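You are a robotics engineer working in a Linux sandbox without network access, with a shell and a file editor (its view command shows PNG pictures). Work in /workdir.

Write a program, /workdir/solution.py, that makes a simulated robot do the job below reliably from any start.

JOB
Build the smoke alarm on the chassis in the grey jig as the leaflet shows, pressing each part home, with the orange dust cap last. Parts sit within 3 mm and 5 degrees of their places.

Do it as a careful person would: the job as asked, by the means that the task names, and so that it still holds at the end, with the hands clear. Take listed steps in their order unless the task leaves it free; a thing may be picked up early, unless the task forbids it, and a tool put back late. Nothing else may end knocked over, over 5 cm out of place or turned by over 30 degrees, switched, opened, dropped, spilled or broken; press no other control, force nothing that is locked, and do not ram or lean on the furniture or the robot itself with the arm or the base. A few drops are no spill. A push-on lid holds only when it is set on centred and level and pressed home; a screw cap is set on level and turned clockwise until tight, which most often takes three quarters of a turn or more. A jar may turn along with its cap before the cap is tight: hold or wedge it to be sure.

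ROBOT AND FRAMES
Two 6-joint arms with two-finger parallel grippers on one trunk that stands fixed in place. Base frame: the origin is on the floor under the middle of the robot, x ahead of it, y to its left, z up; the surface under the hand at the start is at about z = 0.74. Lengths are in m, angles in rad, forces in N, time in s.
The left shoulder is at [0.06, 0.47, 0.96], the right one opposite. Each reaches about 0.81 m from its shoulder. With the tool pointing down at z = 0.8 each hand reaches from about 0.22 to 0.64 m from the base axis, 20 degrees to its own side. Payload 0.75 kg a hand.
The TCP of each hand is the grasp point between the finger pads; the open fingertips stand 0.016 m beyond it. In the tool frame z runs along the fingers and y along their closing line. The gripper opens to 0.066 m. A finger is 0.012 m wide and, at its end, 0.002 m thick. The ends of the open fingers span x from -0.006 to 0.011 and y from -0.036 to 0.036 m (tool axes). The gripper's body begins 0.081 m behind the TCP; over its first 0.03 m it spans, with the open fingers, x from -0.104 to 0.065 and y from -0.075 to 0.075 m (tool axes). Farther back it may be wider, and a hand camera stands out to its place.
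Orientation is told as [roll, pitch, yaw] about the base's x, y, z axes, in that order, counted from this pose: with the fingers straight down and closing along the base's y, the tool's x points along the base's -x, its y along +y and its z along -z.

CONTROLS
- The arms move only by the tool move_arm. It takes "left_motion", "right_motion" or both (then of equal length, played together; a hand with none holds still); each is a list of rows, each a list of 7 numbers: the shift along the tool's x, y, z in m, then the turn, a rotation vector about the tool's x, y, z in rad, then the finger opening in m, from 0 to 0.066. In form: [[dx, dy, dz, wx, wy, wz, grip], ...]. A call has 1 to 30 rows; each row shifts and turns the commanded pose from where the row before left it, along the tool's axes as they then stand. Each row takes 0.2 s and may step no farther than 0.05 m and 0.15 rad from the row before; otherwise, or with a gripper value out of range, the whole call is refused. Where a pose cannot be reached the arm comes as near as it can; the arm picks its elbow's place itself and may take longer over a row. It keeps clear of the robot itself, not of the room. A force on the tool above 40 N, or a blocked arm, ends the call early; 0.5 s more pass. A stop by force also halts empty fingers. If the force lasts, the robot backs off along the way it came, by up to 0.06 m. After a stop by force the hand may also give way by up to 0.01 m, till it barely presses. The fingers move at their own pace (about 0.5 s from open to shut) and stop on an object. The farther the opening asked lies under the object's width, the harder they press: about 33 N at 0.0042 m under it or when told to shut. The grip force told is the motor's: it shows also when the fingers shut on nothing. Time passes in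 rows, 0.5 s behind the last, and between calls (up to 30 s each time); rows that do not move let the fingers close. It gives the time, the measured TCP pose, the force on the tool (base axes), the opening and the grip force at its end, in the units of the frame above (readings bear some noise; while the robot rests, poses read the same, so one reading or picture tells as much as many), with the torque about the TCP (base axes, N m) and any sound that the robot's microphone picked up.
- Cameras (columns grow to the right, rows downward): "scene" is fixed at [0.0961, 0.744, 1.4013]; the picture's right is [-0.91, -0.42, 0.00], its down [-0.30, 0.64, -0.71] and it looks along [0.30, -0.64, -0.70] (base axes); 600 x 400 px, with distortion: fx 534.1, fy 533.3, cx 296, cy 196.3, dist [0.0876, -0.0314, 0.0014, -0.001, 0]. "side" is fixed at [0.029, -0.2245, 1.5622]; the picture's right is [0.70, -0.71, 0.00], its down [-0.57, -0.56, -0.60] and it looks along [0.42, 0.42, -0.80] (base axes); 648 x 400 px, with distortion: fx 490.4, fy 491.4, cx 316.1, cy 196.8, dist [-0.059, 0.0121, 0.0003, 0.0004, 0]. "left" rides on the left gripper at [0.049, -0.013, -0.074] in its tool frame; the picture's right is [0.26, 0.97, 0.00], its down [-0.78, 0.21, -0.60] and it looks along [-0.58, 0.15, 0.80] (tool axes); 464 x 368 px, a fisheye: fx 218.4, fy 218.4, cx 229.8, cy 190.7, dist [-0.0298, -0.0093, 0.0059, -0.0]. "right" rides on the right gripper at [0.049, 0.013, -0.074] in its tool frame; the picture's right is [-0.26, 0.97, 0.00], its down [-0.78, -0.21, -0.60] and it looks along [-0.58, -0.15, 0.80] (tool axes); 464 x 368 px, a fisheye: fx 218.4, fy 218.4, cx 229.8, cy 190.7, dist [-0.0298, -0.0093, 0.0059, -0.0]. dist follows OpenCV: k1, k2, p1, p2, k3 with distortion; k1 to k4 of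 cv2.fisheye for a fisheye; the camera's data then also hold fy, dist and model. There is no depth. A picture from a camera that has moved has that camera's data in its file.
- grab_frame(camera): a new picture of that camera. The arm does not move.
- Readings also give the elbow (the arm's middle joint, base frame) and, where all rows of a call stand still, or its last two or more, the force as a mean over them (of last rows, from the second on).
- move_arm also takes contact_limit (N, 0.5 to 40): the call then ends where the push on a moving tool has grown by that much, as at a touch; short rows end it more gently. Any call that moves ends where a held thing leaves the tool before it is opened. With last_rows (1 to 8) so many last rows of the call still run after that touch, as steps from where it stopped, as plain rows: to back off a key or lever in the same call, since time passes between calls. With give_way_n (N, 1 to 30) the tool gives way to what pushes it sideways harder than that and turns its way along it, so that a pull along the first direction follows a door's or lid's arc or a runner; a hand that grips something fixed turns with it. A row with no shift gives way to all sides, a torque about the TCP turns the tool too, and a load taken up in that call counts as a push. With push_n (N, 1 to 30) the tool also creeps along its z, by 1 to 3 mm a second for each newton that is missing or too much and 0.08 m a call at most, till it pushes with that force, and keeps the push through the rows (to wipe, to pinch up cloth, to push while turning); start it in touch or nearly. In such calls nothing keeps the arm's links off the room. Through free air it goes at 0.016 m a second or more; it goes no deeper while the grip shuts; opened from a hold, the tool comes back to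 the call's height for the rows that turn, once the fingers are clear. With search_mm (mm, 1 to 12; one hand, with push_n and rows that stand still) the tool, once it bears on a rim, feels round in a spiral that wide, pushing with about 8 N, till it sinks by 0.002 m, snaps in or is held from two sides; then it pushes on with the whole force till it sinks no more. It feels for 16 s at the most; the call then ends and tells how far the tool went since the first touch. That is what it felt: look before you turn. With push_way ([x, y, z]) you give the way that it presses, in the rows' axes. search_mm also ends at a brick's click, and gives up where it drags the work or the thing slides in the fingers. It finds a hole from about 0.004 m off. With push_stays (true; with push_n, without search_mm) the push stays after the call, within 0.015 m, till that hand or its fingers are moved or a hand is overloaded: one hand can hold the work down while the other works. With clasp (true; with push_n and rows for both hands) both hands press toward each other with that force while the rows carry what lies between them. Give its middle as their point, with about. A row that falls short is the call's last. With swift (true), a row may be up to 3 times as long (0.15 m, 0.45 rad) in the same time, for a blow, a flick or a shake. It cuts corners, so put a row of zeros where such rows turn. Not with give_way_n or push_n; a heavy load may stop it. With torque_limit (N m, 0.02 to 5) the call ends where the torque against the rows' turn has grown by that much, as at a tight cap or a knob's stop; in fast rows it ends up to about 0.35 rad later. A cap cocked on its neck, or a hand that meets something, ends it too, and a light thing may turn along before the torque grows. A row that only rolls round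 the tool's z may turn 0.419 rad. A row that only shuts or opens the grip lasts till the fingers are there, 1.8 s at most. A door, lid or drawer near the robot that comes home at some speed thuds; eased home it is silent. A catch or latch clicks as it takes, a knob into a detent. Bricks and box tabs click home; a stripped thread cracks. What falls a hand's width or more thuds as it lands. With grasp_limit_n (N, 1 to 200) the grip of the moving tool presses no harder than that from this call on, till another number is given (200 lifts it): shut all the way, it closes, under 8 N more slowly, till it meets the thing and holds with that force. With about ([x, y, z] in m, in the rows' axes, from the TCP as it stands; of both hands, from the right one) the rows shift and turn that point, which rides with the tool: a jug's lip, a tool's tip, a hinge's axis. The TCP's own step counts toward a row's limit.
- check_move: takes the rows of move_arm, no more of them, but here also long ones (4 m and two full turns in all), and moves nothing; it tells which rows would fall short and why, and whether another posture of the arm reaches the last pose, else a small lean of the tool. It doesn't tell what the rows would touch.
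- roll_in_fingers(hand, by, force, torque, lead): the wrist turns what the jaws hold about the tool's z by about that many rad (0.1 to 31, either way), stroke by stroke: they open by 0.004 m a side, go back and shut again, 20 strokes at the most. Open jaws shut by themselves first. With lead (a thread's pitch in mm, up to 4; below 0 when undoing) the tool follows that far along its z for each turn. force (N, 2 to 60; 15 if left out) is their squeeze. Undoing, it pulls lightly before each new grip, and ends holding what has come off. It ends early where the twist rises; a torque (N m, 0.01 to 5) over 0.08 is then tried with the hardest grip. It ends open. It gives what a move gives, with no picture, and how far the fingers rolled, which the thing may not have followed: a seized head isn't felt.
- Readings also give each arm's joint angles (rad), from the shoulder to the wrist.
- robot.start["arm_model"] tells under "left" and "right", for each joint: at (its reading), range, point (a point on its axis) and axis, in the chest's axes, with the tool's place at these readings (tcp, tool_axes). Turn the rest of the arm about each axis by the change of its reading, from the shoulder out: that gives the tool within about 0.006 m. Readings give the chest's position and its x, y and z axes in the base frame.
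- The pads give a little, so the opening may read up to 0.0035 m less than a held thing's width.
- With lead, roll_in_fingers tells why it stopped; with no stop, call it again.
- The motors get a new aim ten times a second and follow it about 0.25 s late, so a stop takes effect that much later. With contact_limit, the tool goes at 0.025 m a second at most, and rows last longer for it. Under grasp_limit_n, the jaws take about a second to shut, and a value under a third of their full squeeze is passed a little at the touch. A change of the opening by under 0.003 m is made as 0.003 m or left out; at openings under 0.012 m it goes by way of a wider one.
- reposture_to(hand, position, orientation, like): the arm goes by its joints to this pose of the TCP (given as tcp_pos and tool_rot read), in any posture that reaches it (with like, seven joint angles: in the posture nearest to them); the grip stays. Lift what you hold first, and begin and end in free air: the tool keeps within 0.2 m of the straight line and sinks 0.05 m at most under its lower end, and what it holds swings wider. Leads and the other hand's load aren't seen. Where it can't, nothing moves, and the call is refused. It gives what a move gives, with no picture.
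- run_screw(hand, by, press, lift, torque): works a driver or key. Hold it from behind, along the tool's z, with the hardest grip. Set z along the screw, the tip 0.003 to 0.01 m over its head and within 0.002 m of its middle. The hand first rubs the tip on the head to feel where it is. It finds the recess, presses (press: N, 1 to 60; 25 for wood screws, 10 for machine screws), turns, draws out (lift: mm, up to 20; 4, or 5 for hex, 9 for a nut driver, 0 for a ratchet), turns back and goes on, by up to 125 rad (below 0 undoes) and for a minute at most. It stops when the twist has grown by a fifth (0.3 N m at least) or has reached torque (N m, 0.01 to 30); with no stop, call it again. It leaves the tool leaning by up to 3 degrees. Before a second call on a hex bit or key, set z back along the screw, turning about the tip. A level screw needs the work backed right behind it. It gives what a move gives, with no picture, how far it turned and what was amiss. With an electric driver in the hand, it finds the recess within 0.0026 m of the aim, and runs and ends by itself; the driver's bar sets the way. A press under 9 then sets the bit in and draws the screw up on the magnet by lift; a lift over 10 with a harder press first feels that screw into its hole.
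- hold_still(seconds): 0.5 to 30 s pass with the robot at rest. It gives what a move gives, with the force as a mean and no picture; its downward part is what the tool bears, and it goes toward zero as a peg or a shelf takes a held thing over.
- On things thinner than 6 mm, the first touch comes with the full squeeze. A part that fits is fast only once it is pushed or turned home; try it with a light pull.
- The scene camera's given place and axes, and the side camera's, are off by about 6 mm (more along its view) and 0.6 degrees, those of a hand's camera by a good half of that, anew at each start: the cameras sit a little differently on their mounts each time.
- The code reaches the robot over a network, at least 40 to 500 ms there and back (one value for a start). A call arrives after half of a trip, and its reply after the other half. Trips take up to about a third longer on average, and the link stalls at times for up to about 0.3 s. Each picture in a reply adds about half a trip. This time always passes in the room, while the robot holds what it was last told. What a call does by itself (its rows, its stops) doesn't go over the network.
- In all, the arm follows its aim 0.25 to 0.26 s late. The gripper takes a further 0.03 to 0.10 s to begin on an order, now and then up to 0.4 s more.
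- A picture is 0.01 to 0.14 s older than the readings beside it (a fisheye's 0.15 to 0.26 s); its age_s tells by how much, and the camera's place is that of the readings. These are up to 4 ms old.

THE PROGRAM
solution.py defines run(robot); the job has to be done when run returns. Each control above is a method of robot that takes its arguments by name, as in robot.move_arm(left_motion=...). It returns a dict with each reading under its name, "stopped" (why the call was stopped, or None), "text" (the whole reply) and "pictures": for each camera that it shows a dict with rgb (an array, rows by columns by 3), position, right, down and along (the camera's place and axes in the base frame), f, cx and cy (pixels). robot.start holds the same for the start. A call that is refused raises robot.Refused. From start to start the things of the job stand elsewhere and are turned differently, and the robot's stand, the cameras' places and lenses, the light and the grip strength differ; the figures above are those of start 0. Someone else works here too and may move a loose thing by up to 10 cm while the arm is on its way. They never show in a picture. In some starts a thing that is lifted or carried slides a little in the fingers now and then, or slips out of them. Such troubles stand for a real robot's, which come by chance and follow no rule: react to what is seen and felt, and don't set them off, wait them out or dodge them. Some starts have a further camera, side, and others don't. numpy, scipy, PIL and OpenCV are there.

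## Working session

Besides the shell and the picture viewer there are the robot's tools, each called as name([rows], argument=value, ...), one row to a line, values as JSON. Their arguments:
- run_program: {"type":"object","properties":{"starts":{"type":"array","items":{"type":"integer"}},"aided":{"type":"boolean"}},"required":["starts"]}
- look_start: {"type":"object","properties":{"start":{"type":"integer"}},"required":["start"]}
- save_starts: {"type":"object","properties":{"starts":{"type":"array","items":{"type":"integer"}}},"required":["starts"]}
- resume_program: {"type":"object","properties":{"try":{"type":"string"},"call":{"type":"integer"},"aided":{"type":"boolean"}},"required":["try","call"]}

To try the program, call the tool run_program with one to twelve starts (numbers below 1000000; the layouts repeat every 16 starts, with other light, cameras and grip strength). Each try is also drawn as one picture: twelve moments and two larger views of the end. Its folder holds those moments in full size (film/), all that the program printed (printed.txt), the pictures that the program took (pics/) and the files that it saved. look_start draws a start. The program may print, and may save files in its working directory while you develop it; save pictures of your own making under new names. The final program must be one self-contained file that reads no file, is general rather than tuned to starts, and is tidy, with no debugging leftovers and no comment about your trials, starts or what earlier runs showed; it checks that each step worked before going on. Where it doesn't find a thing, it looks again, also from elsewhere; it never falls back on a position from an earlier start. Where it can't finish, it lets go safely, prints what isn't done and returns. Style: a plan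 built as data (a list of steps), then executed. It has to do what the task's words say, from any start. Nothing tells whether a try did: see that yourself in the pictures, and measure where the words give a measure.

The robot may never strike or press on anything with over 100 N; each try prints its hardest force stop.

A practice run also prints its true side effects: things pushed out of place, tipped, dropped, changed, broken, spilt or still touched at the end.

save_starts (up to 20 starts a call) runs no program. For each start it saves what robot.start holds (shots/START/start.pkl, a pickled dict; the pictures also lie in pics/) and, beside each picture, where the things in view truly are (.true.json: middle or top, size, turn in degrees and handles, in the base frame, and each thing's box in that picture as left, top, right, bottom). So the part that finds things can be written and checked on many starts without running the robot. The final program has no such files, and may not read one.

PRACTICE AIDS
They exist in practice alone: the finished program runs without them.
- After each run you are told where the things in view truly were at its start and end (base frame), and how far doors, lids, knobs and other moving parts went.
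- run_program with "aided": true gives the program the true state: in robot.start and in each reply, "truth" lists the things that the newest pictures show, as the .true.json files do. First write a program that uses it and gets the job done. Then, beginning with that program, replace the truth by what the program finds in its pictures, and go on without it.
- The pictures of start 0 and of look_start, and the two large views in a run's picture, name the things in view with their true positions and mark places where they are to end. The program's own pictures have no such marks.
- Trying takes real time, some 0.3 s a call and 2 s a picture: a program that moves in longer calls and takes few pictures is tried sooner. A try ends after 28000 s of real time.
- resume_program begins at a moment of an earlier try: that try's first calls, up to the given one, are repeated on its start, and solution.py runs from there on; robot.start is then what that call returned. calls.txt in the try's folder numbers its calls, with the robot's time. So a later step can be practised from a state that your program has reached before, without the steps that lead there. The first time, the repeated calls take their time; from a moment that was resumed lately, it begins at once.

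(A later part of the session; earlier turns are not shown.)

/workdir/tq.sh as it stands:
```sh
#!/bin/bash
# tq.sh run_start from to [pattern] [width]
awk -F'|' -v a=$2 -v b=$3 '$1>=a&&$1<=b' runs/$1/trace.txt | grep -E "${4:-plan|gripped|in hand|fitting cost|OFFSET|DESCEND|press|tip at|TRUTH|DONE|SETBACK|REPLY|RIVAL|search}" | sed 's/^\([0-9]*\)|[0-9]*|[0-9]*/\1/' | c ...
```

run_program(starts=[42,43,44,45,46,47,48,49,50,54,55,56], aided=true)

```text
start 42: the program ran to its end; ended at 2227 s after 1408 calls; force stops 0; side effects: ab chassis was pushed out of place; picture: runs/029_start42/film.png
truly, at the start (base frame, m): insect screen middle [0.408, 0.067, 0.749], turned -135.0 degrees; test plunger middle [0.375, -0.159, 0.762], turned 106.0 degrees; red light pipe middle [0.41, -0.146, 0.761], turned 90.0 degrees; small circuit board middle [0.326, 0.193, 0.758], turned 18.0 degrees; blue light emitter middle [0.269, -0.176, 0.744], turned 14.0 degrees; yellow light sensor middle [0.286, -0.089, 0.744], turned 133.0 degrees; lithium cell middle [0.546, -0.058, 0.754], turned 121.0 degrees; brass horn middle [0.618, 0.075, 0.747], turned 62.0 degrees; smoke chamber middle [0.312, 0.053, 0.753], turned 18.0 degrees; alarm cover middle [0.59, 0.214, 0.764], turned -89.0 degrees; orange dust cap middle [0.436, 0.227, 0.75], turned -136.0 degrees; pink board rest middle [0.291, 0.184, 0.747], turned -102.0 degrees; pink parts holder middle [0.44, -0.115, 0.747], turned -90.0 degrees; alarm chassis middle [0.52, 0.04, 0.758], turned -90.0 degrees; red tape gun middle [0.474, 0.412, 0.769], turned 5.0 degrees
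truly, at the end (base frame, m): insect screen middle [0.407, 0.077, 0.749], turned -136.0 degrees; test plunger middle [0.377, -0.165, 0.762], turned 107.0 degrees; red light pipe middle [0.411, -0.151, 0.761], turned 91.0 degrees; small circuit board middle [0.497, -0.036, 0.768], turned -31.0 degrees; blue light emitter middle [0.501, -0.031, 0.772], turned 151.0 degrees; yellow light sensor middle [0.494, -0.043, 0.77], turned 150.0 degrees; lithium cell middle [0.471, -0.022, 0.772], turned -29.0 degrees; brass horn middle [0.524, -0.052, 0.77], turned 92.0 degrees; smoke chamber middle [0.415, -0.002, 0.753], turned 75.0 degrees; alarm cover middle [0.59, 0.214, 0.764], turned -89.0 degrees; orange dust cap middle [0.436, 0.227, 0.75], turned -136.0 degrees; red tape gun middle [0.474, 0.412, 0.769], turned 5.0 degrees; main circuit board middle [0.465, -0.515, 0.769], turned -90.0 degrees; dark board rest middle [0.465, -0.515, 0.747], turned -90.0 degrees; pink board rest middle [0.291, 0.183, 0.747], turned -101.0 degrees; standby battery middle [0.575, -0.47, 0.771], turned -88.0 degrees
truly, parts that move: brown shipping carton right bottom flap turns from 90 (shut) to 0 (open) degrees: -0 at the start, -0 to -0 on the way, -0 at the end
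boar 24/179; sens 44/272; emit 35/206; cell 26/182; horn 25/119; Stopped, because dev cap. Not fitted: smoke chamber, insect screen, light pipe, test plunger, cover, dust cap

start 43: the program ran to its end; ended at 1553 s after 1283 calls; force stops 0; side effects: none; picture: runs/029_start43/film.png
truly, at the start (base frame, m): insect screen middle [0.496, -0.142, 0.753], turned 157.0 degrees; test plunger middle [0.32, 0.118, 0.756], turned 27.0 degrees; red light pipe middle [0.39, -0.099, 0.761], turned 89.0 degrees; small circuit board middle [0.361, 0.302, 0.747], turned 97.0 degrees; blue light emitter middle [0.337, 0.198, 0.744], turned 124.0 degrees; yellow light sensor middle [0.236, 0.113, 0.744], turned 38.0 degrees; lithium cell middle [0.373, 0.123, 0.748], turned -81.0 degrees; brass horn middle [0.564, 0.156, 0.747], turned -35.0 degrees; smoke chamber middle [0.581, 0.04, 0.753], turned 174.0 degrees; alarm cover middle [0.547, 0.242, 0.764], turned -86.0 degrees; orange dust cap middle [0.306, 0.056, 0.75], turned 18.0 degrees; pink parts holder middle [0.421, -0.068, 0.747], turned -91.0 degrees; alarm chassis middle [0.47, 0.09, 0.758], turned -90.0 degrees; pink board rest middle [0.275, 0.22, 0.747], turned -90.0 degrees
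truly, at the end (base frame, m): insect screen middle [0.469, 0.09, 0.774], turned -66.0 degrees; test plunger middle [0.436, 0.109, 0.773], turned 50.0 degrees; red light pipe middle [0.437, 0.07, 0.772], turned 143.0 degrees; small circuit board middle [0.47, 0.091, 0.767], turned -90.0 degrees; blue light emitter middle [0.477, 0.09, 0.77], turned -90.0 degrees; yellow light sensor middle [0.463, 0.09, 0.77], turned 89.0 degrees; lithium cell middle [0.47, 0.121, 0.772], turned -91.0 degrees; brass horn middle [0.47, 0.06, 0.769], turned 41.0 degrees; smoke chamber middle [0.47, 0.09, 0.775], turned 139.0 degrees; alarm cover middle [0.47, 0.09, 0.782], turned -92.0 degrees; orange dust cap middle [0.47, 0.09, 0.798], turned -14.0 degrees; main circuit board middle [0.415, -0.465, 0.769], turned -90.0 degrees; red tape gun middle [0.424, 0.462, 0.769], turned 5.0 degrees; dark board rest middle [0.415, -0.465, 0.747], turned -90.0 degrees; standby battery middle [0.525, -0.42, 0.771], turned -88.0 degrees; pink board rest middle [0.275, 0.22, 0.747], turned -90.0 degrees
truly, parts that move: brown shipping carton right bottom flap turns from 90 (shut) to 0 (open) degrees: -0 at the start, -0 to -0 on the way, -0 at the end
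boar 26/161; sens 33/141; emit 48/246; cell 21/77; horn 27/105; cham 31/153; scre 23/107; pipe 22/90; plun 25/97; cove 27/140; cap 32/142;

start 44: the program ran to its end; ended at 1534 s after 858 calls; force stops 0; side effects: ab chassis tipped; ab chassis was pushed out of place; picture: runs/029_start44/film.png
truly, at the start (base frame, m): insect screen middle [0.562, -0.088, 0.753], turned 127.0 degrees; test plunger middle [0.416, 0.384, 0.756], turned 168.0 degrees; red light pipe middle [0.417, -0.049, 0.761], turned 90.0 degrees; small circuit board middle [0.313, 0.281, 0.761], turned -80.0 degrees; blue light emitter middle [0.294, -0.003, 0.744], turned -126.0 degrees; yellow light sensor middle [0.372, 0.093, 0.744], turned 174.0 degrees; lithium cell middle [0.297, 0.139, 0.748], turned 21.0 degrees; brass horn middle [0.517, 0.054, 0.75], turned -88.0 degrees; smoke chamber middle [0.489, 0.252, 0.753], turned -56.0 degrees; alarm cover middle [0.544, 0.36, 0.764], turned 10.0 degrees; orange dust cap middle [0.407, 0.23, 0.75], turned -111.0 degrees; pink board rest middle [0.313, 0.28, 0.747], turned -80.0 degrees; alarm chassis middle [0.52, 0.14, 0.758], turned -90.0 degrees; pink parts holder middle [0.447, -0.018, 0.747], turned -90.0 degrees; red tape gun middle [0.474, 0.512, 0.769], turned 5.0 degrees; alarm leaflet middle [0.784, 0.179, 0.873], turned -86.0 degrees
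truly, at the end (base frame, m): insect screen middle [0.562, -0.088, 0.753], turned 127.0 degrees; test plunger middle [0.416, 0.384, 0.756], turned 168.0 degrees; red light pipe middle [0.417, -0.049, 0.761], turned 90.0 degrees; small circuit board middle [0.354, 0.188, 0.752], turned -138.0 degrees; blue light emitter middle [0.326, 0.192, 0.748], turned -48.0 degrees; yellow light sensor middle [0.358, 0.183, 0.749], turned -138.0 degrees; lithium cell middle [0.297, 0.139, 0.748], turned 21.0 degrees; brass horn middle [0.517, 0.054, 0.75], turned -88.0 degrees; smoke chamber middle [0.489, 0.252, 0.753], turned -56.0 degrees; alarm cover middle [0.544, 0.36, 0.764], turned 10.0 degrees; orange dust cap middle [0.407, 0.23, 0.75], turned -111.0 degrees; main circuit board middle [0.465, -0.415, 0.769], turned -90.0 degrees; pink board rest middle [0.3, 0.287, 0.747], turned -84.0 degrees; dark board rest middle [0.465, -0.415, 0.747], turned -90.0 degrees; red tape gun middle [0.474, 0.512, 0.769], turned 5.0 degrees; alarm chassis middle [0.353, 0.186, 0.761], turned -138.0 degrees
truly, parts that move: brown shipping carton right bottom flap turns from 90 (shut) to 0 (open) degrees: -0 at the start, -0 to -0 on the way, -0 at the end; brown shipping carton right top flap turns from 90 (shut) to 0 (open) degrees: -0 at the start, -0 to -0 on the way, -0 at the end; brown shipping carton back top flap turns from 90 (shut) to 0 (open) degrees: 0 at the start, 0 to 0 on the way, 0 at the end
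boar 26/168; sens 34/188; Stopped, because dev cap. Not fitted: blue emitter, cell, horn, smoke chamber, insect screen, light pipe, test plunger, cover, dust cap

start 45: the program ran to its end; ended at 2490 s after 1604 calls; force stops 0; side effects: none; picture: runs/029_start45/film.png
truly, at the start (base frame, m): insect screen middle [0.411, 0.015, 0.755], turned 156.0 degrees; test plunger middle [0.437, 0.225, 0.756], turned 157.0 degrees; red light pipe middle [0.41, -0.046, 0.761], turned 90.0 degrees; small circuit board middle [0.342, 0.131, 0.747], turned 173.0 degrees; blue light emitter middle [0.419, 0.301, 0.744], turned -99.0 degrees; yellow light sensor middle [0.419, 0.124, 0.744], turned -101.0 degrees; lithium cell middle [0.281, -0.04, 0.748], turned 41.0 degrees; brass horn middle [0.434, -0.104, 0.747], turned 82.0 degrees; smoke chamber middle [0.603, -0.074, 0.753], turned 162.0 degrees; alarm cover middle [0.528, 0.314, 0.764], turned 147.0 degrees; orange dust cap middle [0.364, 0.375, 0.75], turned 103.0 degrees; pink board rest middle [0.325, 0.27, 0.747], turned -90.0 degrees; alarm chassis middle [0.52, 0.14, 0.758], turned -90.0 degrees; pink parts holder middle [0.44, -0.015, 0.747], turned -90.0 degrees; red tape gun middle [0.474, 0.512, 0.769], turned 5.0 degrees; alarm leaflet middle [0.767, 0.194, 0.873], turned -90.0 degrees
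truly, at the end (base frame, m): insect screen middle [0.52, 0.14, 0.774], turned 164.0 degrees; test plunger middle [0.487, 0.159, 0.773], turned 167.0 degrees; red light pipe middle [0.486, 0.12, 0.772], turned 104.0 degrees; small circuit board middle [0.52, 0.14, 0.767], turned -91.0 degrees; blue light emitter middle [0.527, 0.14, 0.77], turned -90.0 degrees; yellow light sensor middle [0.514, 0.141, 0.771], turned 84.0 degrees; lithium cell middle [0.521, 0.17, 0.771], turned -93.0 degrees; brass horn middle [0.52, 0.109, 0.769], turned 107.0 degrees; smoke chamber middle [0.52, 0.14, 0.775], turned -64.0 degrees; alarm cover middle [0.52, 0.14, 0.782], turned -89.0 degrees; orange dust cap middle [0.52, 0.14, 0.798], turned 144.0 degrees; main circuit board middle [0.465, -0.415, 0.769], turned -90.0 degrees; pink board rest middle [0.325, 0.27, 0.747], turned -90.0 degrees; red tape gun middle [0.474, 0.512, 0.769], turned 5.0 degrees; standby battery middle [0.575, -0.37, 0.771], turned -88.0 degrees; power supply middle [0.605, -0.49, 0.763], turned -93.0 degrees
truly, parts that move: brown shipping carton right bottom flap turns from 90 (shut) to 0 (open) degrees: -0 at the start, -0 to -0 on the way, -0 at the end
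boar 21/176; sens 34/194; emit 33/192; cell 25/115; horn 42/245; cham 112/641; scre 24/158; pipe 32/158; plun 29/131; cove 27/179; cap 26/175;

start 46: the program ran to its end; ended at 3244 s after 1597 calls; force stops 0; side effects: none; picture: runs/029_start46/film.png
truly, at the start (base frame, m): insect screen middle [0.391, 0.013, 0.749], turned 141.0 degrees; test plunger middle [0.414, -0.182, 0.762], turned -102.0 degrees; red light pipe middle [0.407, -0.155, 0.761], turned 95.0 degrees; small circuit board middle [0.281, 0.216, 0.76], turned 96.0 degrees; blue light emitter middle [0.383, 0.076, 0.744], turned -34.0 degrees; yellow light sensor middle [0.324, -0.015, 0.744], turned -64.0 degrees; lithium cell middle [0.38, -0.109, 0.754], turned -65.0 degrees; brass horn middle [0.532, -0.154, 0.753], turned -166.0 degrees; smoke chamber middle [0.604, -0.153, 0.753], turned -64.0 degrees; alarm cover middle [0.563, 0.219, 0.764], turned -10.0 degrees; orange dust cap middle [0.38, 0.208, 0.75], turned 42.0 degrees; pink board rest middle [0.289, 0.18, 0.747], turned -98.0 degrees; pink parts holder middle [0.434, -0.122, 0.747], turned -85.0 degrees; alarm chassis middle [0.52, 0.04, 0.758], turned -90.0 degrees; red tape gun middle [0.474, 0.412, 0.769], turned 5.0 degrees; alarm leaflet middle [0.747, 0.038, 0.873], turned -90.0 degrees
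truly, at the end (base frame, m): insect screen middle [0.521, 0.042, 0.777], turned 125.0 degrees; test plunger middle [0.414, -0.182, 0.762], turned -102.0 degrees; red light pipe middle [0.407, -0.155, 0.761], turned 95.0 degrees; small circuit board middle [0.52, 0.043, 0.77], turned -91.0 degrees; blue light emitter middle [0.527, 0.042, 0.773], turned 90.0 degrees; yellow light sensor middle [0.514, 0.042, 0.774], turned 89.0 degrees; lithium cell middle [0.521, 0.073, 0.776], turned 89.0 degrees; brass horn middle [0.52, 0.012, 0.77], turned 161.0 degrees; smoke chamber middle [0.52, 0.042, 0.778], turned -4.0 degrees; alarm cover middle [0.563, 0.219, 0.764], turned -10.0 degrees; orange dust cap middle [0.383, 0.208, 0.75], turned 42.0 degrees; red tape gun middle [0.474, 0.412, 0.769], turned 5.0 degrees; main circuit board middle [0.465, -0.515, 0.769], turned -90.0 degrees; dark board rest middle [0.465, -0.515, 0.747], turned -90.0 degrees; standby battery middle [0.575, -0.47, 0.771], turned -88.0 degrees; pink board rest middle [0.291, 0.179, 0.747], turned -98.0 degrees
truly, parts that move: brown shipping carton right bottom flap turns from 90 (shut) to 0 (open) degrees: -0 at the start, -0 to -0 on the way, -0 at the end; brown shipping carton right top flap turns from 90 (shut) to 0 (open) degrees: -0 at the start, -0 to -0 on the way, -0 at the end; brown shipping carton right wall turns from 90 (shut) to 0 (open) degrees: 2 at the start, 2 to 2 on the way, 2 at the end
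boar 25/212; sens 40/300; emit 67/487; cell 58/399; horn 46/274; cham 30/181; Stopped, because dev cap. Not fitted: insect screen, light pipe, test plunger, cover, dust cap

start 47: the program ran to its end; ended at 1635 s after 1276 calls; force stops 0; side effects: none; picture: runs/029_start47/film.png
truly, at the start (base frame, m): insect screen middle [0.326, 0.034, 0.749], turned -166.0 degrees; test plunger middle [0.357, 0.141, 0.756], turned 50.0 degrees; red light pipe middle [0.406, -0.105, 0.761], turned 89.0 degrees; small circuit board middle [0.374, 0.331, 0.747], turned 87.0 degrees; blue light emitter middle [0.53, -0.057, 0.75], turned -64.0 degrees; yellow light sensor middle [0.547, -0.086, 0.75], turned 93.0 degrees; lithium cell middle [0.566, 0.106, 0.748], turned -3.0 degrees; brass horn middle [0.258, 0.049, 0.747], turned 156.0 degrees; smoke chamber middle [0.558, 0.053, 0.753], turned -173.0 degrees; alarm cover middle [0.503, 0.245, 0.764], turned -52.0 degrees; orange dust cap middle [0.381, 0.216, 0.75], turned -95.0 degrees; pink board rest middle [0.275, 0.22, 0.747], turned -90.0 degrees; alarm chassis middle [0.47, 0.09, 0.758], turned -90.0 degrees; pink parts holder middle [0.437, -0.075, 0.747], turned -91.0 degrees; red tape gun middle [0.424, 0.462, 0.769], turned 5.0 degrees
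truly, at the end (base frame, m): insect screen middle [0.471, 0.09, 0.774], turned -166.0 degrees; test plunger middle [0.436, 0.11, 0.773], turned 56.0 degrees; red light pipe middle [0.436, 0.07, 0.772], turned -26.0 degrees; small circuit board middle [0.47, 0.091, 0.767], turned -90.0 degrees; blue light emitter middle [0.477, 0.09, 0.77], turned 91.0 degrees; yellow light sensor middle [0.463, 0.09, 0.77], turned 89.0 degrees; lithium cell middle [0.47, 0.12, 0.771], turned -89.0 degrees; brass horn middle [0.47, 0.06, 0.769], turned 109.0 degrees; smoke chamber middle [0.47, 0.09, 0.775], turned 164.0 degrees; alarm cover middle [0.47, 0.09, 0.782], turned -89.0 degrees; orange dust cap middle [0.47, 0.09, 0.798], turned -147.0 degrees; main circuit board middle [0.415, -0.465, 0.769], turned -90.0 degrees; red tape gun middle [0.424, 0.462, 0.769], turned 5.0 degrees; dark board rest middle [0.415, -0.465, 0.747], turned -90.0 degrees; standby battery middle [0.525, -0.42, 0.771], turned -88.0 degrees; pink board rest middle [0.275, 0.22, 0.747], turned -90.0 degrees
truly, parts that move: brown shipping carton right bottom flap turns from 90 (shut) to 0 (open) degrees: -0 at the start, -0 to -0 on the way, -0 at the end; brown shipping carton right wall turns from 90 (shut) to 0 (open) degrees: 2 at the start, 2 to 2 on the way, 2 at the end
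boar 25/171; sens 43/223; emit 38/191; cell 20/84; horn 24/90; cham 25/107; scre 20/86; pipe 27/117; plun 36/176; cove 29/138; cap 31/152;

start 48: the program ran to its end; ended at 1744 s after 1238 calls; force stops 0; side effects: none; picture: runs/029_start48/film.png
truly, at the start (base frame, m): insect screen middle [0.487, -0.067, 0.755], turned -20.0 degrees; test plunger middle [0.561, 0.25, 0.756], turned -94.0 degrees; red light pipe middle [0.418, -0.073, 0.761], turned 90.0 degrees; small circuit board middle [0.339, 0.327, 0.761], turned -125.0 degrees; blue light emitter middle [0.64, 0.128, 0.744], turned -4.0 degrees; yellow light sensor middle [0.617, 0.016, 0.744], turned -122.0 degrees; lithium cell middle [0.413, 0.134, 0.748], turned 162.0 degrees; brass horn middle [0.352, 0.066, 0.747], turned 142.0 degrees; smoke chamber middle [0.319, 0.134, 0.753], turned -5.0 degrees; alarm cover middle [0.559, 0.333, 0.764], turned -91.0 degrees; orange dust cap middle [0.451, 0.286, 0.75], turned -119.0 degrees; pink parts holder middle [0.448, -0.042, 0.747], turned -90.0 degrees; alarm chassis middle [0.52, 0.14, 0.758], turned -90.0 degrees; pink board rest middle [0.316, 0.306, 0.747], turned -94.0 degrees
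truly, at the end (base frame, m): insect screen middle [0.521, 0.14, 0.774], turned -88.0 degrees; test plunger middle [0.487, 0.159, 0.773], turned -103.0 degrees; red light pipe middle [0.487, 0.12, 0.772], turned 107.0 degrees; small circuit board middle [0.52, 0.14, 0.767], turned -89.0 degrees; blue light emitter middle [0.527, 0.14, 0.77], turned 91.0 degrees; yellow light sensor middle [0.514, 0.14, 0.77], turned -90.0 degrees; lithium cell middle [0.52, 0.17, 0.771], turned -90.0 degrees; brass horn middle [0.521, 0.109, 0.769], turned 159.0 degrees; smoke chamber middle [0.52, 0.14, 0.775], turned -28.0 degrees; alarm cover middle [0.52, 0.14, 0.782], turned -90.0 degrees; orange dust cap middle [0.52, 0.14, 0.798], turned -127.0 degrees; pink board rest middle [0.321, 0.308, 0.747], turned -96.0 degrees; main circuit board middle [0.465, -0.415, 0.769], turned -90.0 degrees; dark board rest middle [0.465, -0.415, 0.747], turned -90.0 degrees; red tape gun middle [0.473, 0.512, 0.769], turned 5.0 degrees; standby battery middle [0.575, -0.37, 0.771], turned -88.0 degrees
truly, parts that move: brown shipping carton right bottom flap turns from 90 (shut) to 0 (open) degrees: -0 at the start, -0 to -0 on the way, -0 at the end
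boar 25/176; sens 44/275; emit 42/262; cell 22/97; horn 23/98; cham 27/109; scre 21/126; pipe 25/119; plun 25/121; cove 27/152; cap 19/94;

start 49: the program ran to its end; ended at 1592 s after 1308 calls; force stops 0; side effects: none; picture: runs/029_start49/film.png
truly, at the start (base frame, m): insect screen middle [0.451, -0.083, 0.755], turned -74.0 degrees; test plunger middle [0.358, 0.116, 0.756], turned 150.0 degrees; red light pipe middle [0.363, -0.104, 0.761], turned 93.0 degrees; small circuit board middle [0.349, -0.043, 0.762], turned -154.0 degrees; blue light emitter middle [0.274, -0.004, 0.746], turned -14.0 degrees; yellow light sensor middle [0.414, -0.142, 0.744], turned -172.0 degrees; lithium cell middle [0.572, -0.053, 0.748], turned 172.0 degrees; brass horn middle [0.353, 0.148, 0.747], turned -163.0 degrees; smoke chamber middle [0.473, -0.013, 0.759], turned -103.0 degrees; alarm cover middle [0.501, 0.235, 0.764], turned -118.0 degrees; orange dust cap middle [0.349, 0.227, 0.75], turned 94.0 degrees; pink board rest middle [0.275, 0.22, 0.747], turned -90.0 degrees; alarm chassis middle [0.47, 0.09, 0.758], turned -90.0 degrees; pink parts holder middle [0.392, -0.072, 0.747], turned -87.0 degrees; alarm leaflet middle [0.707, 0.173, 0.873], turned -93.0 degrees; red tape gun middle [0.423, 0.462, 0.769], turned 5.0 degrees
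truly, at the end (base frame, m): insect screen middle [0.471, 0.089, 0.774], turned -120.0 degrees; test plunger middle [0.436, 0.109, 0.773], turned 176.0 degrees; red light pipe middle [0.436, 0.07, 0.772], turned 107.0 degrees; small circuit board middle [0.47, 0.09, 0.767], turned -90.0 degrees; blue light emitter middle [0.477, 0.09, 0.77], turned 90.0 degrees; yellow light sensor middle [0.464, 0.09, 0.77], turned 90.0 degrees; lithium cell middle [0.471, 0.12, 0.771], turned -91.0 degrees; brass horn middle [0.47, 0.059, 0.769], turned -164.0 degrees; smoke chamber middle [0.47, 0.09, 0.775], turned -124.0 degrees; alarm cover middle [0.47, 0.09, 0.782], turned -92.0 degrees; orange dust cap middle [0.47, 0.09, 0.798], turned 22.0 degrees; red tape gun middle [0.423, 0.462, 0.769], turned 5.0 degrees; main circuit board middle [0.415, -0.465, 0.769], turned -90.0 degrees; dark board rest middle [0.415, -0.465, 0.747], turned -90.0 degrees; standby battery middle [0.525, -0.42, 0.771], turned -88.0 degrees; pink board rest middle [0.275, 0.22, 0.747], turned -90.0 degrees
truly, parts that move: brown shipping carton right bottom flap turns from 90 (shut) to 0 (open) degrees: -0 at the start, -0 to -0 on the way, -0 at the end; brown shipping carton right wall turns from 90 (shut) to 0 (open) degrees: 2 at the start, 2 to 2 on the way, 2 at the end
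boar 27/158; sens 41/235; emit 41/214; cell 30/157; horn 23/80; cham 26/90; scre 28/129; pipe 25/94; plun 31/110; cove 27/137; cap 23/94;

start 50: the program ran to its end; ended at 2660 s after 1498 calls; force stops 0; side effects: none; picture: runs/029_start50/film.png
truly, at the start (base frame, m): insect screen middle [0.321, -0.105, 0.755], turned -165.0 degrees; test plunger middle [0.6, -0.211, 0.756], turned -39.0 degrees; red light pipe middle [0.351, -0.184, 0.761], turned 87.0 degrees; small circuit board middle [0.348, 0.013, 0.747], turned 161.0 degrees; blue light emitter middle [0.403, -0.221, 0.749], turned -12.0 degrees; yellow light sensor middle [0.601, 0.069, 0.744], turned -77.0 degrees; lithium cell middle [0.585, -0.072, 0.748], turned -30.0 degrees; brass horn middle [0.595, -0.145, 0.747], turned -63.0 degrees; smoke chamber middle [0.272, -0.161, 0.759], turned 160.0 degrees; alarm cover middle [0.454, 0.165, 0.764], turned -171.0 degrees; orange dust cap middle [0.345, 0.149, 0.75], turned 109.0 degrees; standby battery middle [0.525, -0.52, 0.771], turned -88.0 degrees; pink board rest middle [0.275, 0.12, 0.747], turned -90.0 degrees; pink parts holder middle [0.382, -0.154, 0.747], turned -93.0 degrees; main circuit board middle [0.415, -0.565, 0.769], turned -90.0 degrees; standby battery middle [0.6, -0.52, 0.771], turned -93.0 degrees
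truly, at the end (base frame, m): insect screen middle [0.47, -0.01, 0.774], turned 137.0 degrees; test plunger middle [0.436, 0.009, 0.773], turned -56.0 degrees; red light pipe middle [0.436, -0.03, 0.772], turned 93.0 degrees; small circuit board middle [0.469, -0.01, 0.767], turned -90.0 degrees; yellow light sensor middle [0.463, -0.01, 0.77], turned 90.0 degrees; lithium cell middle [0.469, 0.02, 0.771], turned -90.0 degrees; brass horn middle [0.47, -0.041, 0.769], turned -3.0 degrees; smoke chamber middle [0.47, -0.01, 0.775], turned 50.0 degrees; alarm cover middle [0.52, 0.172, 0.764], turned -172.0 degrees; orange dust cap middle [0.345, 0.149, 0.75], turned 109.0 degrees; red tape gun middle [0.424, 0.362, 0.769], turned 5.0 degrees; main circuit board middle [0.415, -0.565, 0.769], turned -90.0 degrees; dark board rest middle [0.415, -0.565, 0.747], turned -90.0 degrees; standby battery middle [0.525, -0.52, 0.771], turned -88.0 degrees; brown shipping carton back bottom flap middle [0.284, 0.625, 0.752], turned to 0.0 degrees (shut 90.0, open 0.0); brown shipping carton back wall middle [0.39, 0.625, 0.752], turned to 178.0 degrees (shut 90.0, open 0.0)
truly, parts that move: brown shipping carton right bottom flap turns from 90 (shut) to 0 (open) degrees: -0 at the start, -0 to -0 on the way, -0 at the end; brown shipping carton right wall turns from 90 (shut) to 0 (open) degrees: 2 at the start, 2 to 2 on the way, 2 at the end; brown shipping carton right top flap turns from 90 (shut) to 0 (open) degrees: -0 at the start, -0 to -0 on the way, -0 at the end; brown shipping carton back bottom flap turns from 90 (shut) to 0 (open) degrees: 0 at the start, 0 to 0 on the way, 0 at the end; brown shipping carton back wall turns from 90 (shut) to 0 (open) degrees: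 178 at the start, 178 to 178 on the way, 178 at the end
boar 23/210; sens 64/562; emit 38/298; cell 23/132; horn 31/165; cham 30/144; scre 47/328; pipe 32/171; plun 30/158; Stopped, because the cover is not where it was. Not fitted: cover, dust cap

start 54: the program ran to its end; ended at 2707 s after 1611 calls; force stops 0; side effects: none; picture: runs/029_start54/film.png
truly, at the start (base frame, m): insect screen middle [0.546, -0.111, 0.749], turned 131.0 degrees; test plunger middle [0.494, -0.108, 0.762], turned 148.0 degrees; red light pipe middle [0.36, -0.096, 0.761], turned 90.0 degrees; small circuit board middle [0.324, 0.024, 0.751], turned -12.0 degrees; blue light emitter middle [0.55, -0.008, 0.744], turned 28.0 degrees; yellow light sensor middle [0.457, -0.04, 0.75], turned 164.0 degrees; lithium cell middle [0.471, 0.001, 0.755], turned 0.0 degrees; brass horn middle [0.359, 0.107, 0.747], turned -12.0 degrees; smoke chamber middle [0.435, -0.155, 0.753], turned -5.0 degrees; alarm cover middle [0.423, 0.304, 0.764], turned -82.0 degrees; orange dust cap middle [0.373, 0.182, 0.75], turned -171.0 degrees; pink board rest middle [0.275, 0.22, 0.747], turned -90.0 degrees; alarm chassis middle [0.47, 0.09, 0.758], turned -90.0 degrees; pink parts holder middle [0.39, -0.065, 0.747], turned -90.0 degrees; alarm leaflet middle [0.698, 0.125, 0.873], turned -90.0 degrees; main circuit board middle [0.415, -0.465, 0.769], turned -90.0 degrees
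truly, at the end (base frame, m): insect screen middle [0.47, 0.09, 0.774], turned 155.0 degrees; test plunger middle [0.436, 0.11, 0.773], turned -143.0 degrees; red light pipe middle [0.436, 0.071, 0.772], turned 104.0 degrees; small circuit board middle [0.47, 0.091, 0.767], turned -90.0 degrees; blue light emitter middle [0.476, 0.09, 0.77], turned -90.0 degrees; yellow light sensor middle [0.463, 0.09, 0.77], turned -90.0 degrees; lithium cell middle [0.47, 0.121, 0.771], turned -90.0 degrees; brass horn middle [0.469, 0.06, 0.769], turned -13.0 degrees; smoke chamber middle [0.47, 0.09, 0.775], turned -98.0 degrees; alarm cover middle [0.47, 0.09, 0.782], turned -91.0 degrees; orange dust cap middle [0.47, 0.09, 0.798], turned 122.0 degrees; main circuit board middle [0.415, -0.465, 0.769], turned -90.0 degrees; red tape gun middle [0.423, 0.463, 0.769], turned 5.0 degrees; dark board rest middle [0.415, -0.465, 0.747], turned -90.0 degrees; standby battery middle [0.525, -0.42, 0.771], turned -88.0 degrees; pink board rest middle [0.275, 0.22, 0.747], turned -90.0 degrees
truly, parts that move: brown shipping carton right bottom flap turns from 90 (shut) to 0 (open) degrees: -0 at the start, -0 to -0 on the way, -0 at the end; brown shipping carton right wall turns from 90 (shut) to 0 (open) degrees: 2 at the start, 2 to 2 on the way, 2 at the end
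boar 22/196; sens 42/311; emit 40/298; cell 24/152; horn 25/128; cham 110/637; scre 33/235; pipe 27/155; plun 27/154; cove 27/186; cap 21/133;

start 55: the program ran to its end; ended at 2327 s after 1837 calls; force stops 1, the hardest at 40 N; side effects: none; picture: runs/029_start55/film.png
truly, at the start (base frame, m): insect screen middle [0.343, 0.081, 0.749], turned 36.0 degrees; test plunger middle [0.473, -0.089, 0.756], turned 177.0 degrees; red light pipe middle [0.303, -0.106, 0.761], turned 90.0 degrees; small circuit board middle [0.292, 0.177, 0.758], turned 157.0 degrees; blue light emitter middle [0.281, 0.054, 0.744], turned 106.0 degrees; yellow light sensor middle [0.51, -0.018, 0.744], turned 96.0 degrees; lithium cell middle [0.289, -0.074, 0.754], turned -77.0 degrees; brass horn middle [0.567, 0.133, 0.747], turned 129.0 degrees; smoke chamber middle [0.36, -0.115, 0.759], turned -123.0 degrees; alarm cover middle [0.52, 0.26, 0.764], turned -66.0 degrees; orange dust cap middle [0.384, 0.332, 0.75], turned -53.0 degrees; pink parts holder middle [0.332, -0.075, 0.747], turned -90.0 degrees; pink board rest middle [0.261, 0.206, 0.747], turned -53.0 degrees; alarm chassis middle [0.47, 0.09, 0.758], turned -90.0 degrees; red tape gun middle [0.424, 0.462, 0.769], turned 5.0 degrees; main circuit board middle [0.415, -0.465, 0.769], turned -90.0 degrees
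truly, at the end (base frame, m): insect screen middle [0.471, 0.089, 0.774], turned 25.0 degrees; test plunger middle [0.437, 0.109, 0.773], turned -63.0 degrees; red light pipe middle [0.437, 0.07, 0.772], turned 111.0 degrees; small circuit board middle [0.47, 0.09, 0.767], turned -90.0 degrees; blue light emitter middle [0.477, 0.089, 0.77], turned -90.0 degrees; yellow light sensor middle [0.464, 0.09, 0.77], turned -90.0 degrees; lithium cell middle [0.471, 0.12, 0.771], turned -89.0 degrees; brass horn middle [0.47, 0.059, 0.769], turned 91.0 degrees; smoke chamber middle [0.47, 0.09, 0.775], turned -86.0 degrees; alarm cover middle [0.47, 0.09, 0.782], turned -91.0 degrees; orange dust cap middle [0.47, 0.09, 0.798], turned -161.0 degrees; main circuit board middle [0.415, -0.465, 0.769], turned -90.0 degrees; dark board rest middle [0.415, -0.465, 0.747], turned -90.0 degrees; red tape gun middle [0.436, 0.459, 0.769], turned 6.0 degrees; standby battery middle [0.525, -0.42, 0.771], turned -88.0 degrees; pink board rest middle [0.262, 0.205, 0.747], turned -53.0 degrees
truly, parts that move: brown shipping carton right bottom flap turns from 90 (shut) to 0 (open) degrees: -0 at the start, -0 to -0 on the way, -0 at the end
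boar 25/157; sens 87/554; emit 55/300; cell 20/80; horn 32/163; cham 101/380; scre 25/96; pipe 25/101; plun 27/116; cove 27/141; cap 27/136;

start 56: the program ran to its end; ended at 2475 s after 1798 calls; force stops 0; side effects: none; picture: runs/029_start56/film.png
truly, at the start (base frame, m): insect screen middle [0.632, -0.162, 0.749], turned 74.0 degrees; test plunger middle [0.397, -0.093, 0.756], turned -58.0 degrees; red light pipe middle [0.422, -0.229, 0.761], turned 84.0 degrees; small circuit board middle [0.307, -0.042, 0.747], turned -97.0 degrees; blue light emitter middle [0.387, -0.035, 0.744], turned 148.0 degrees; yellow light sensor middle [0.299, -0.206, 0.744], turned 99.0 degrees; lithium cell middle [0.38, -0.313, 0.748], turned 89.0 degrees; brass horn middle [0.326, -0.135, 0.748], turned 85.0 degrees; smoke chamber middle [0.414, 0.023, 0.753], turned 180.0 degrees; alarm cover middle [0.576, 0.119, 0.764], turned 178.0 degrees; orange dust cap middle [0.395, 0.096, 0.75], turned -74.0 degrees; pink board rest middle [0.325, 0.07, 0.747], turned -90.0 degrees; pink parts holder middle [0.455, -0.202, 0.747], turned -96.0 degrees; alarm chassis middle [0.52, -0.06, 0.758], turned -90.0 degrees; red tape gun middle [0.473, 0.312, 0.769], turned 5.0 degrees
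truly, at the end (base frame, m): insect screen middle [0.519, -0.059, 0.774], turned 91.0 degrees; test plunger middle [0.486, -0.04, 0.773], turned -50.0 degrees; small circuit board middle [0.52, -0.059, 0.767], turned -90.0 degrees; blue light emitter middle [0.527, -0.059, 0.77], turned 87.0 degrees; yellow light sensor middle [0.513, -0.059, 0.77], turned -91.0 degrees; lithium cell middle [0.52, -0.029, 0.771], turned -90.0 degrees; brass horn middle [0.52, -0.09, 0.769], turned 162.0 degrees; smoke chamber middle [0.52, -0.059, 0.776], turned -179.0 degrees; alarm cover middle [0.52, -0.059, 0.782], turned -91.0 degrees; orange dust cap middle [0.52, -0.059, 0.798], turned -100.0 degrees; brown shipping carton right bottom flap middle [0.337, 0.54, 0.745], turned to -0.0 degrees (shut 90.0, open 0.0); brown shipping carton back bottom flap middle [0.333, 0.575, 0.752], turned to 0.0 degrees (shut 90.0, open 0.0); red tape gun middle [0.473, 0.312, 0.769], turned 5.0 degrees; brown shipping carton right wall middle [0.44, 0.54, 0.745], turned to 2.0 degrees (shut 90.0, open 0.0); brown shipping carton back wall middle [0.44, 0.575, 0.752], turned to 178.0 degrees (shut 90.0, open 0.0); pink parts holder middle [0.454, -0.202, 0.747], turned -96.0 degrees
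truly, parts that move: brown shipping carton right bottom flap turns from 90 (shut) to 0 (open) degrees: -0 at the start, -0 to -0 on the way, -0 at the end; brown shipping carton back bottom flap turns from 90 (shut) to 0 (open) degrees: 0 at the start, 0 to 0 on the way, 0 at the end; brown shipping carton right wall turns from 90 (shut) to 0 (open) degrees: 2 at the start, 2 to 2 on the way, 2 at the end; brown shipping carton back wall turns from 90 (shut) to 0 (open) degrees: 178 at the start, 178 to 178 on the way, 178 at the end; brown shipping carton right top flap turns from 90 (shut) to 0 (open) degrees: -0 at the start, -0 to -0 on the way, -0 at the end; brown shipping carton back top flap turns from 90 (shut) to 0 (open) degrees: 0 at the start, 0 to 0 on the way, 0 at the end
boar 26/160; sens 43/209; emit 42/243; cell 23/101; horn 123/733; cham 24/88; scre 28/109; pipe 28/103; plun 27/99; cove 73/384; cap 26/144;
```

```bash
cd /workdir; ./tq.sh 029_start44 60 130 'plan|gripped|in hand|fitting cost|DESCEND|press|seek|reposture|DEPTH|tip at|TRUTH|DONE|SETBACK|REPLY|search|put down' 140 | head -60
```

```text
61 TRUTH yellow sensor [299 42 8] -44 0 est-truth [0 -0.2 -0] z axis [-0 0 1]
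61 plan yellow sensor left cost 0.09 0 via False
64 gripped 6.7 hand in part [0.2 0.06 5.61] [-0.19 0.1 2.39] lean 0.51
66 in hand [0.34 -0.09 -4.86] [0.01 -0 -1] 6.7
66 fitting cost 1.09 lean 0.52
68 DESCEND [0 0 0]
83 press 13 [3 -1.3 13.8]
84 DEPTH [0.44 -0.78 1.21] False
84 REPLY heard: snap
84 press 20 [-3.3 3.2 19.3]
85 DEPTH [0.43 -0.69 0.04] True
85 DONE yellow sensor True
85 TRUTH yellow sensor [514 140 30] -90 0 est-truth [-1.2 0.1 0.3] z axis [-0 -0.01 1]
87 TRUTH blue emitter [294 -3 4] -126 90 est-truth [-1.6 1 0.1] z axis [-0.81 0.58 -0]
87 plan blue emitter left cost 23.43 0.01 via [401 165 744.1]
90 gripped 10.9 hand in part [-0.4 1.59 8.24] [-1.19 1.35 -0.11] lean 0.12
92 in hand [2.22 -0.15 -2.14] [1 -0 -0.03] 10.9
92 put down blue emitter [400.97 165.33 742.83] 0 0.19
95 TRUTH blue emitter [408 162 4] -23 90 est-truth [0.3 0.9 0.1] z axis [-0.38 -0.92 -0]
95 plan blue emitter left cost 15.33 5.28 via [305 249 748]
98 gripped 10.9 hand in part [0.88 -0.85 9.97] [0.8 -0.36 -0.05] lean 49.29
100 in hand [-0.59 -0.2 -0.43] [0.65 -0 -0.76] 10.9
100 put down blue emitter [305.21 249.01 750.05] 0 1.84
103 TRUTH blue emitter [306 243 8] -155 90 est-truth [0.1 -0.2 -3.8] z axis [0.43 -0.9 -0]
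103 plan blue emitter left cost 15.76 2.57 via [401 165 748]
106 gripped 10.9 hand in part [-1.65 -1.25 9.43] [-1.24 -1.22 -0.45] lean 38.41
108 in hand [0.52 0.44 -0.3] [-0.78 -0 -0.62] 10.9
108 put down blue emitter [401.31 164.61 750.22] 0 4.84
111 TRUTH blue emitter [408 158 8] -20 0 est-truth [0.1 0.1 -0] z axis [-0 -0 1]
111 plan blue emitter left cost 0.68 0.6 via False
114 gripped 10.9 hand in part [-0.63 -0.99 8.8] [0.66 -0.04 1.2] lean 4.02
116 in hand [-0.12 -0.08 -1.16] [-0.06 -0 -1] 10.9
116 fitting cost 1.47 lean 3.68
118 DESCEND [0 0 0]
```

```bash
cd /workdir && ./tq.sh 029_start42 154 260 'plan|gripped|in hand|fitting cost|DESCEND|press|seek|reposture|DEPTH|tip at|TRUTH|DONE|SETBACK|REPLY|search|put down' 140 | head -50
```

```text
154 DEPTH [0.86 0.39 -1.74] True
154 DONE cell True
154 TRUTH cell [520 71 31] -90 7 est-truth [0.5 -0.3 0.3] z axis [1 -0.01 -0.01]
156 TRUTH horn [618 75 7] 62 0 est-truth [0.4 -0.2 -0] z axis [0 -0 1]
156 plan horn left cost 10.09 2.33 via False
159 gripped 14.1 hand in part [-0.08 -0.23 8.28] [0.08 0.23 0.22] lean 29.97
161 in hand [-0.02 0.1 -0.19] [-0.51 0 -0.86] 14.1
161 fitting cost 8.34 lean 30.18
163 DESCEND [0 0 0]
177 press 13 [6.8 -8.2 13]
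178 DEPTH [0.86 -0.15 1.17] False
178 REPLY heard: snap
178 press 20 [8.5 -9.1 15.8]
179 DEPTH [-1.04 3.5 -3.88] True
179 DONE horn True
179 TRUTH horn [519 10 29] 32 0 est-truth [0.7 -0.4 0.1] z axis [0.01 -0.01 1]
181 TRUTH smoke chamber [313 53 13] 18 0 est-truth [-0.3 0.9 -0.1] z axis [0 0 1]
181 plan smoke chamber left cost 2.08 0.76 via False
184 gripped 33.1 hand in part [1.04 -0.2 13.41] [-0.12 -0.05 0.28] lean 22.49
186 in hand [-0.48 -0.01 -3.02] [-0.41 0 -0.91] 33.1
186 fitting cost 1.88 lean 23.52
188 DESCEND [0 0 0]
206 press 13 [2.1 -2.5 13.9]
207 DEPTH [-0.58 2.39 1.83] False
207 press 20 [2.5 -5.1 17.5]
208 DEPTH [-0.57 2.64 1.57] False
208 REPLY heard: snap
208 press 27 [10.4 -10.7 20.7]
209 DEPTH [-2.04 9.78 -6.69] True
211 TRUTH smoke chamber [520 40 35] -33 0 est-truth [0.4 4.6 5.7] z axis [0.01 -0.02 1]
211 plan smoke chamber left cost 1.89 0.56 via False
214 gripped 32.7 hand in part [1.26 -0.89 11.84] [-0.85 0.08 1.82] lean 20.28
216 in hand [-1.12 -1.09 -2.87] [-0.34 0.07 -0.94] 32.7
216 fitting cost 0.94 lean 19.82
218 DESCEND [0 0 0]
231 in hand [-2.96 -1.7 -1.35] [-0.28 0.14 -0.95] 32.7
231 fitting cost 0.72 lean 17.44
233 DESCEND [0 0 0]
244 press 13 [-2.8 1.9 12.4]
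245 DEPTH [-2.4 -0.37 -0.55] False
245 press 20 [1.5 -2.4 18.1]
246 DEPTH [-2.61 0.26 0.19] False
246 press 27 [7.6 -8 24.2]
247 DEPTH [-3.74 1.91 1.07] False
249 TRUTH smoke chamber [527 40 38] -28 5 est-truth [-1.8 3.4 1.5] z axis [0.24 -0.08 0.97]
249 plan smoke chamber left cost 9.76 1.87 via False
252 gripped 0 hand in part [4.68 1.65 18.78] [-5.42 -1.51 -0.85] lean 14.73
252 SETBACK the fingers missed the smoke chamber 
255 TRUTH smoke chamber [537 38 39] -35 5 est-truth [9.1 3.3 19.8] z axis [0.97 -0.04 0.25]
255 plan smoke chamber left cost 22.68 0.78 via [293 273 757]
```

```bash
cd /workdir && ls && wc -l src/*.py && cat tq.sh tg.sh
```

```text
build.py
cal.py
cam.py
dev.py
ex1.py
ex2.py
ex3.py
ex4.py
explore_base.py
fT.pkl
ffit.py
ffit2.py
fits
fp.json
fv.py
fz.py
geo.py
kin.py
lay.py
mem.log
models0.py
models1.py
mont.py
o1.txt
o2.txt
obs.pkl
obs.py
par_board.json
par_chassis.json
par_cover.json
pics
pv.py
ren.py
rp.py
runs
sheet.py
shots
show.py
solution.py
src
src_bak_0525
src_bak_0730
start0
sub.py
sv.py
t1.py
t10.py
t11.py
t12.py
t13.py
t14.py
t15.py
t16.py
t17.py
t18.py
t19.py
t2.py
t20.py
t20.sh
t21.py
t22.py
t23.py
t24.py
t25.py
t26.py
t27.py
t28.py
t29.py
t3.py
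t30.py
t31.py
t32.py
t33.py
t34.py
t35.py
t36.py
t37.py
t38.py
t39.py
t4.py
t40.py
t41.py
t42.py
t43.py
t44.py
t45.py
t46.py
t47.py
t48.py
t49.py
t5.py
t50.py
t51.py
t52.py
t53.py
t54.py
t55.py
t56.py
t6.py
t7.py
t8.py
t9.py
tg.sh
tq.sh
tr.py
trace.txt
v
x0.py
x1.py
x2.py
x3.py
x4.py
x5.py
x6.py
x7.py
   152 src/a_geometry.py
   450 src/b_vision.py
   186 src/c_models.py
   222 src/d_world.py
   276 src/e_hand.py
   169 src/f_planner.py
   118 src/g_survey.py
    93 src/h_bench.py
   206 src/i_scout.py
   412 src/j_fitter.py
  2284 total
#!/bin/bash
# tq.sh run_start from to [pattern] [width]
awk -F'|' -v a=$2 -v b=$3 '$1>=a&&$1<=b' runs/$1/trace.txt | grep -E "${4:-plan|gripped|in hand|fitting cost|OFFSET|DESCEND|press|tip at|TRUTH|DONE|SETBACK|REPLY|RIVAL|search}" | sed 's/^\([0-9]*\)|[0-9]*|[0-9]*/\1/' | cut -c1-${5:-130}
#!/bin/bash
# tg.sh run_start pattern [width]
grep -E "$2" runs/$1/trace.txt | cut -c1-${3:-170}
```

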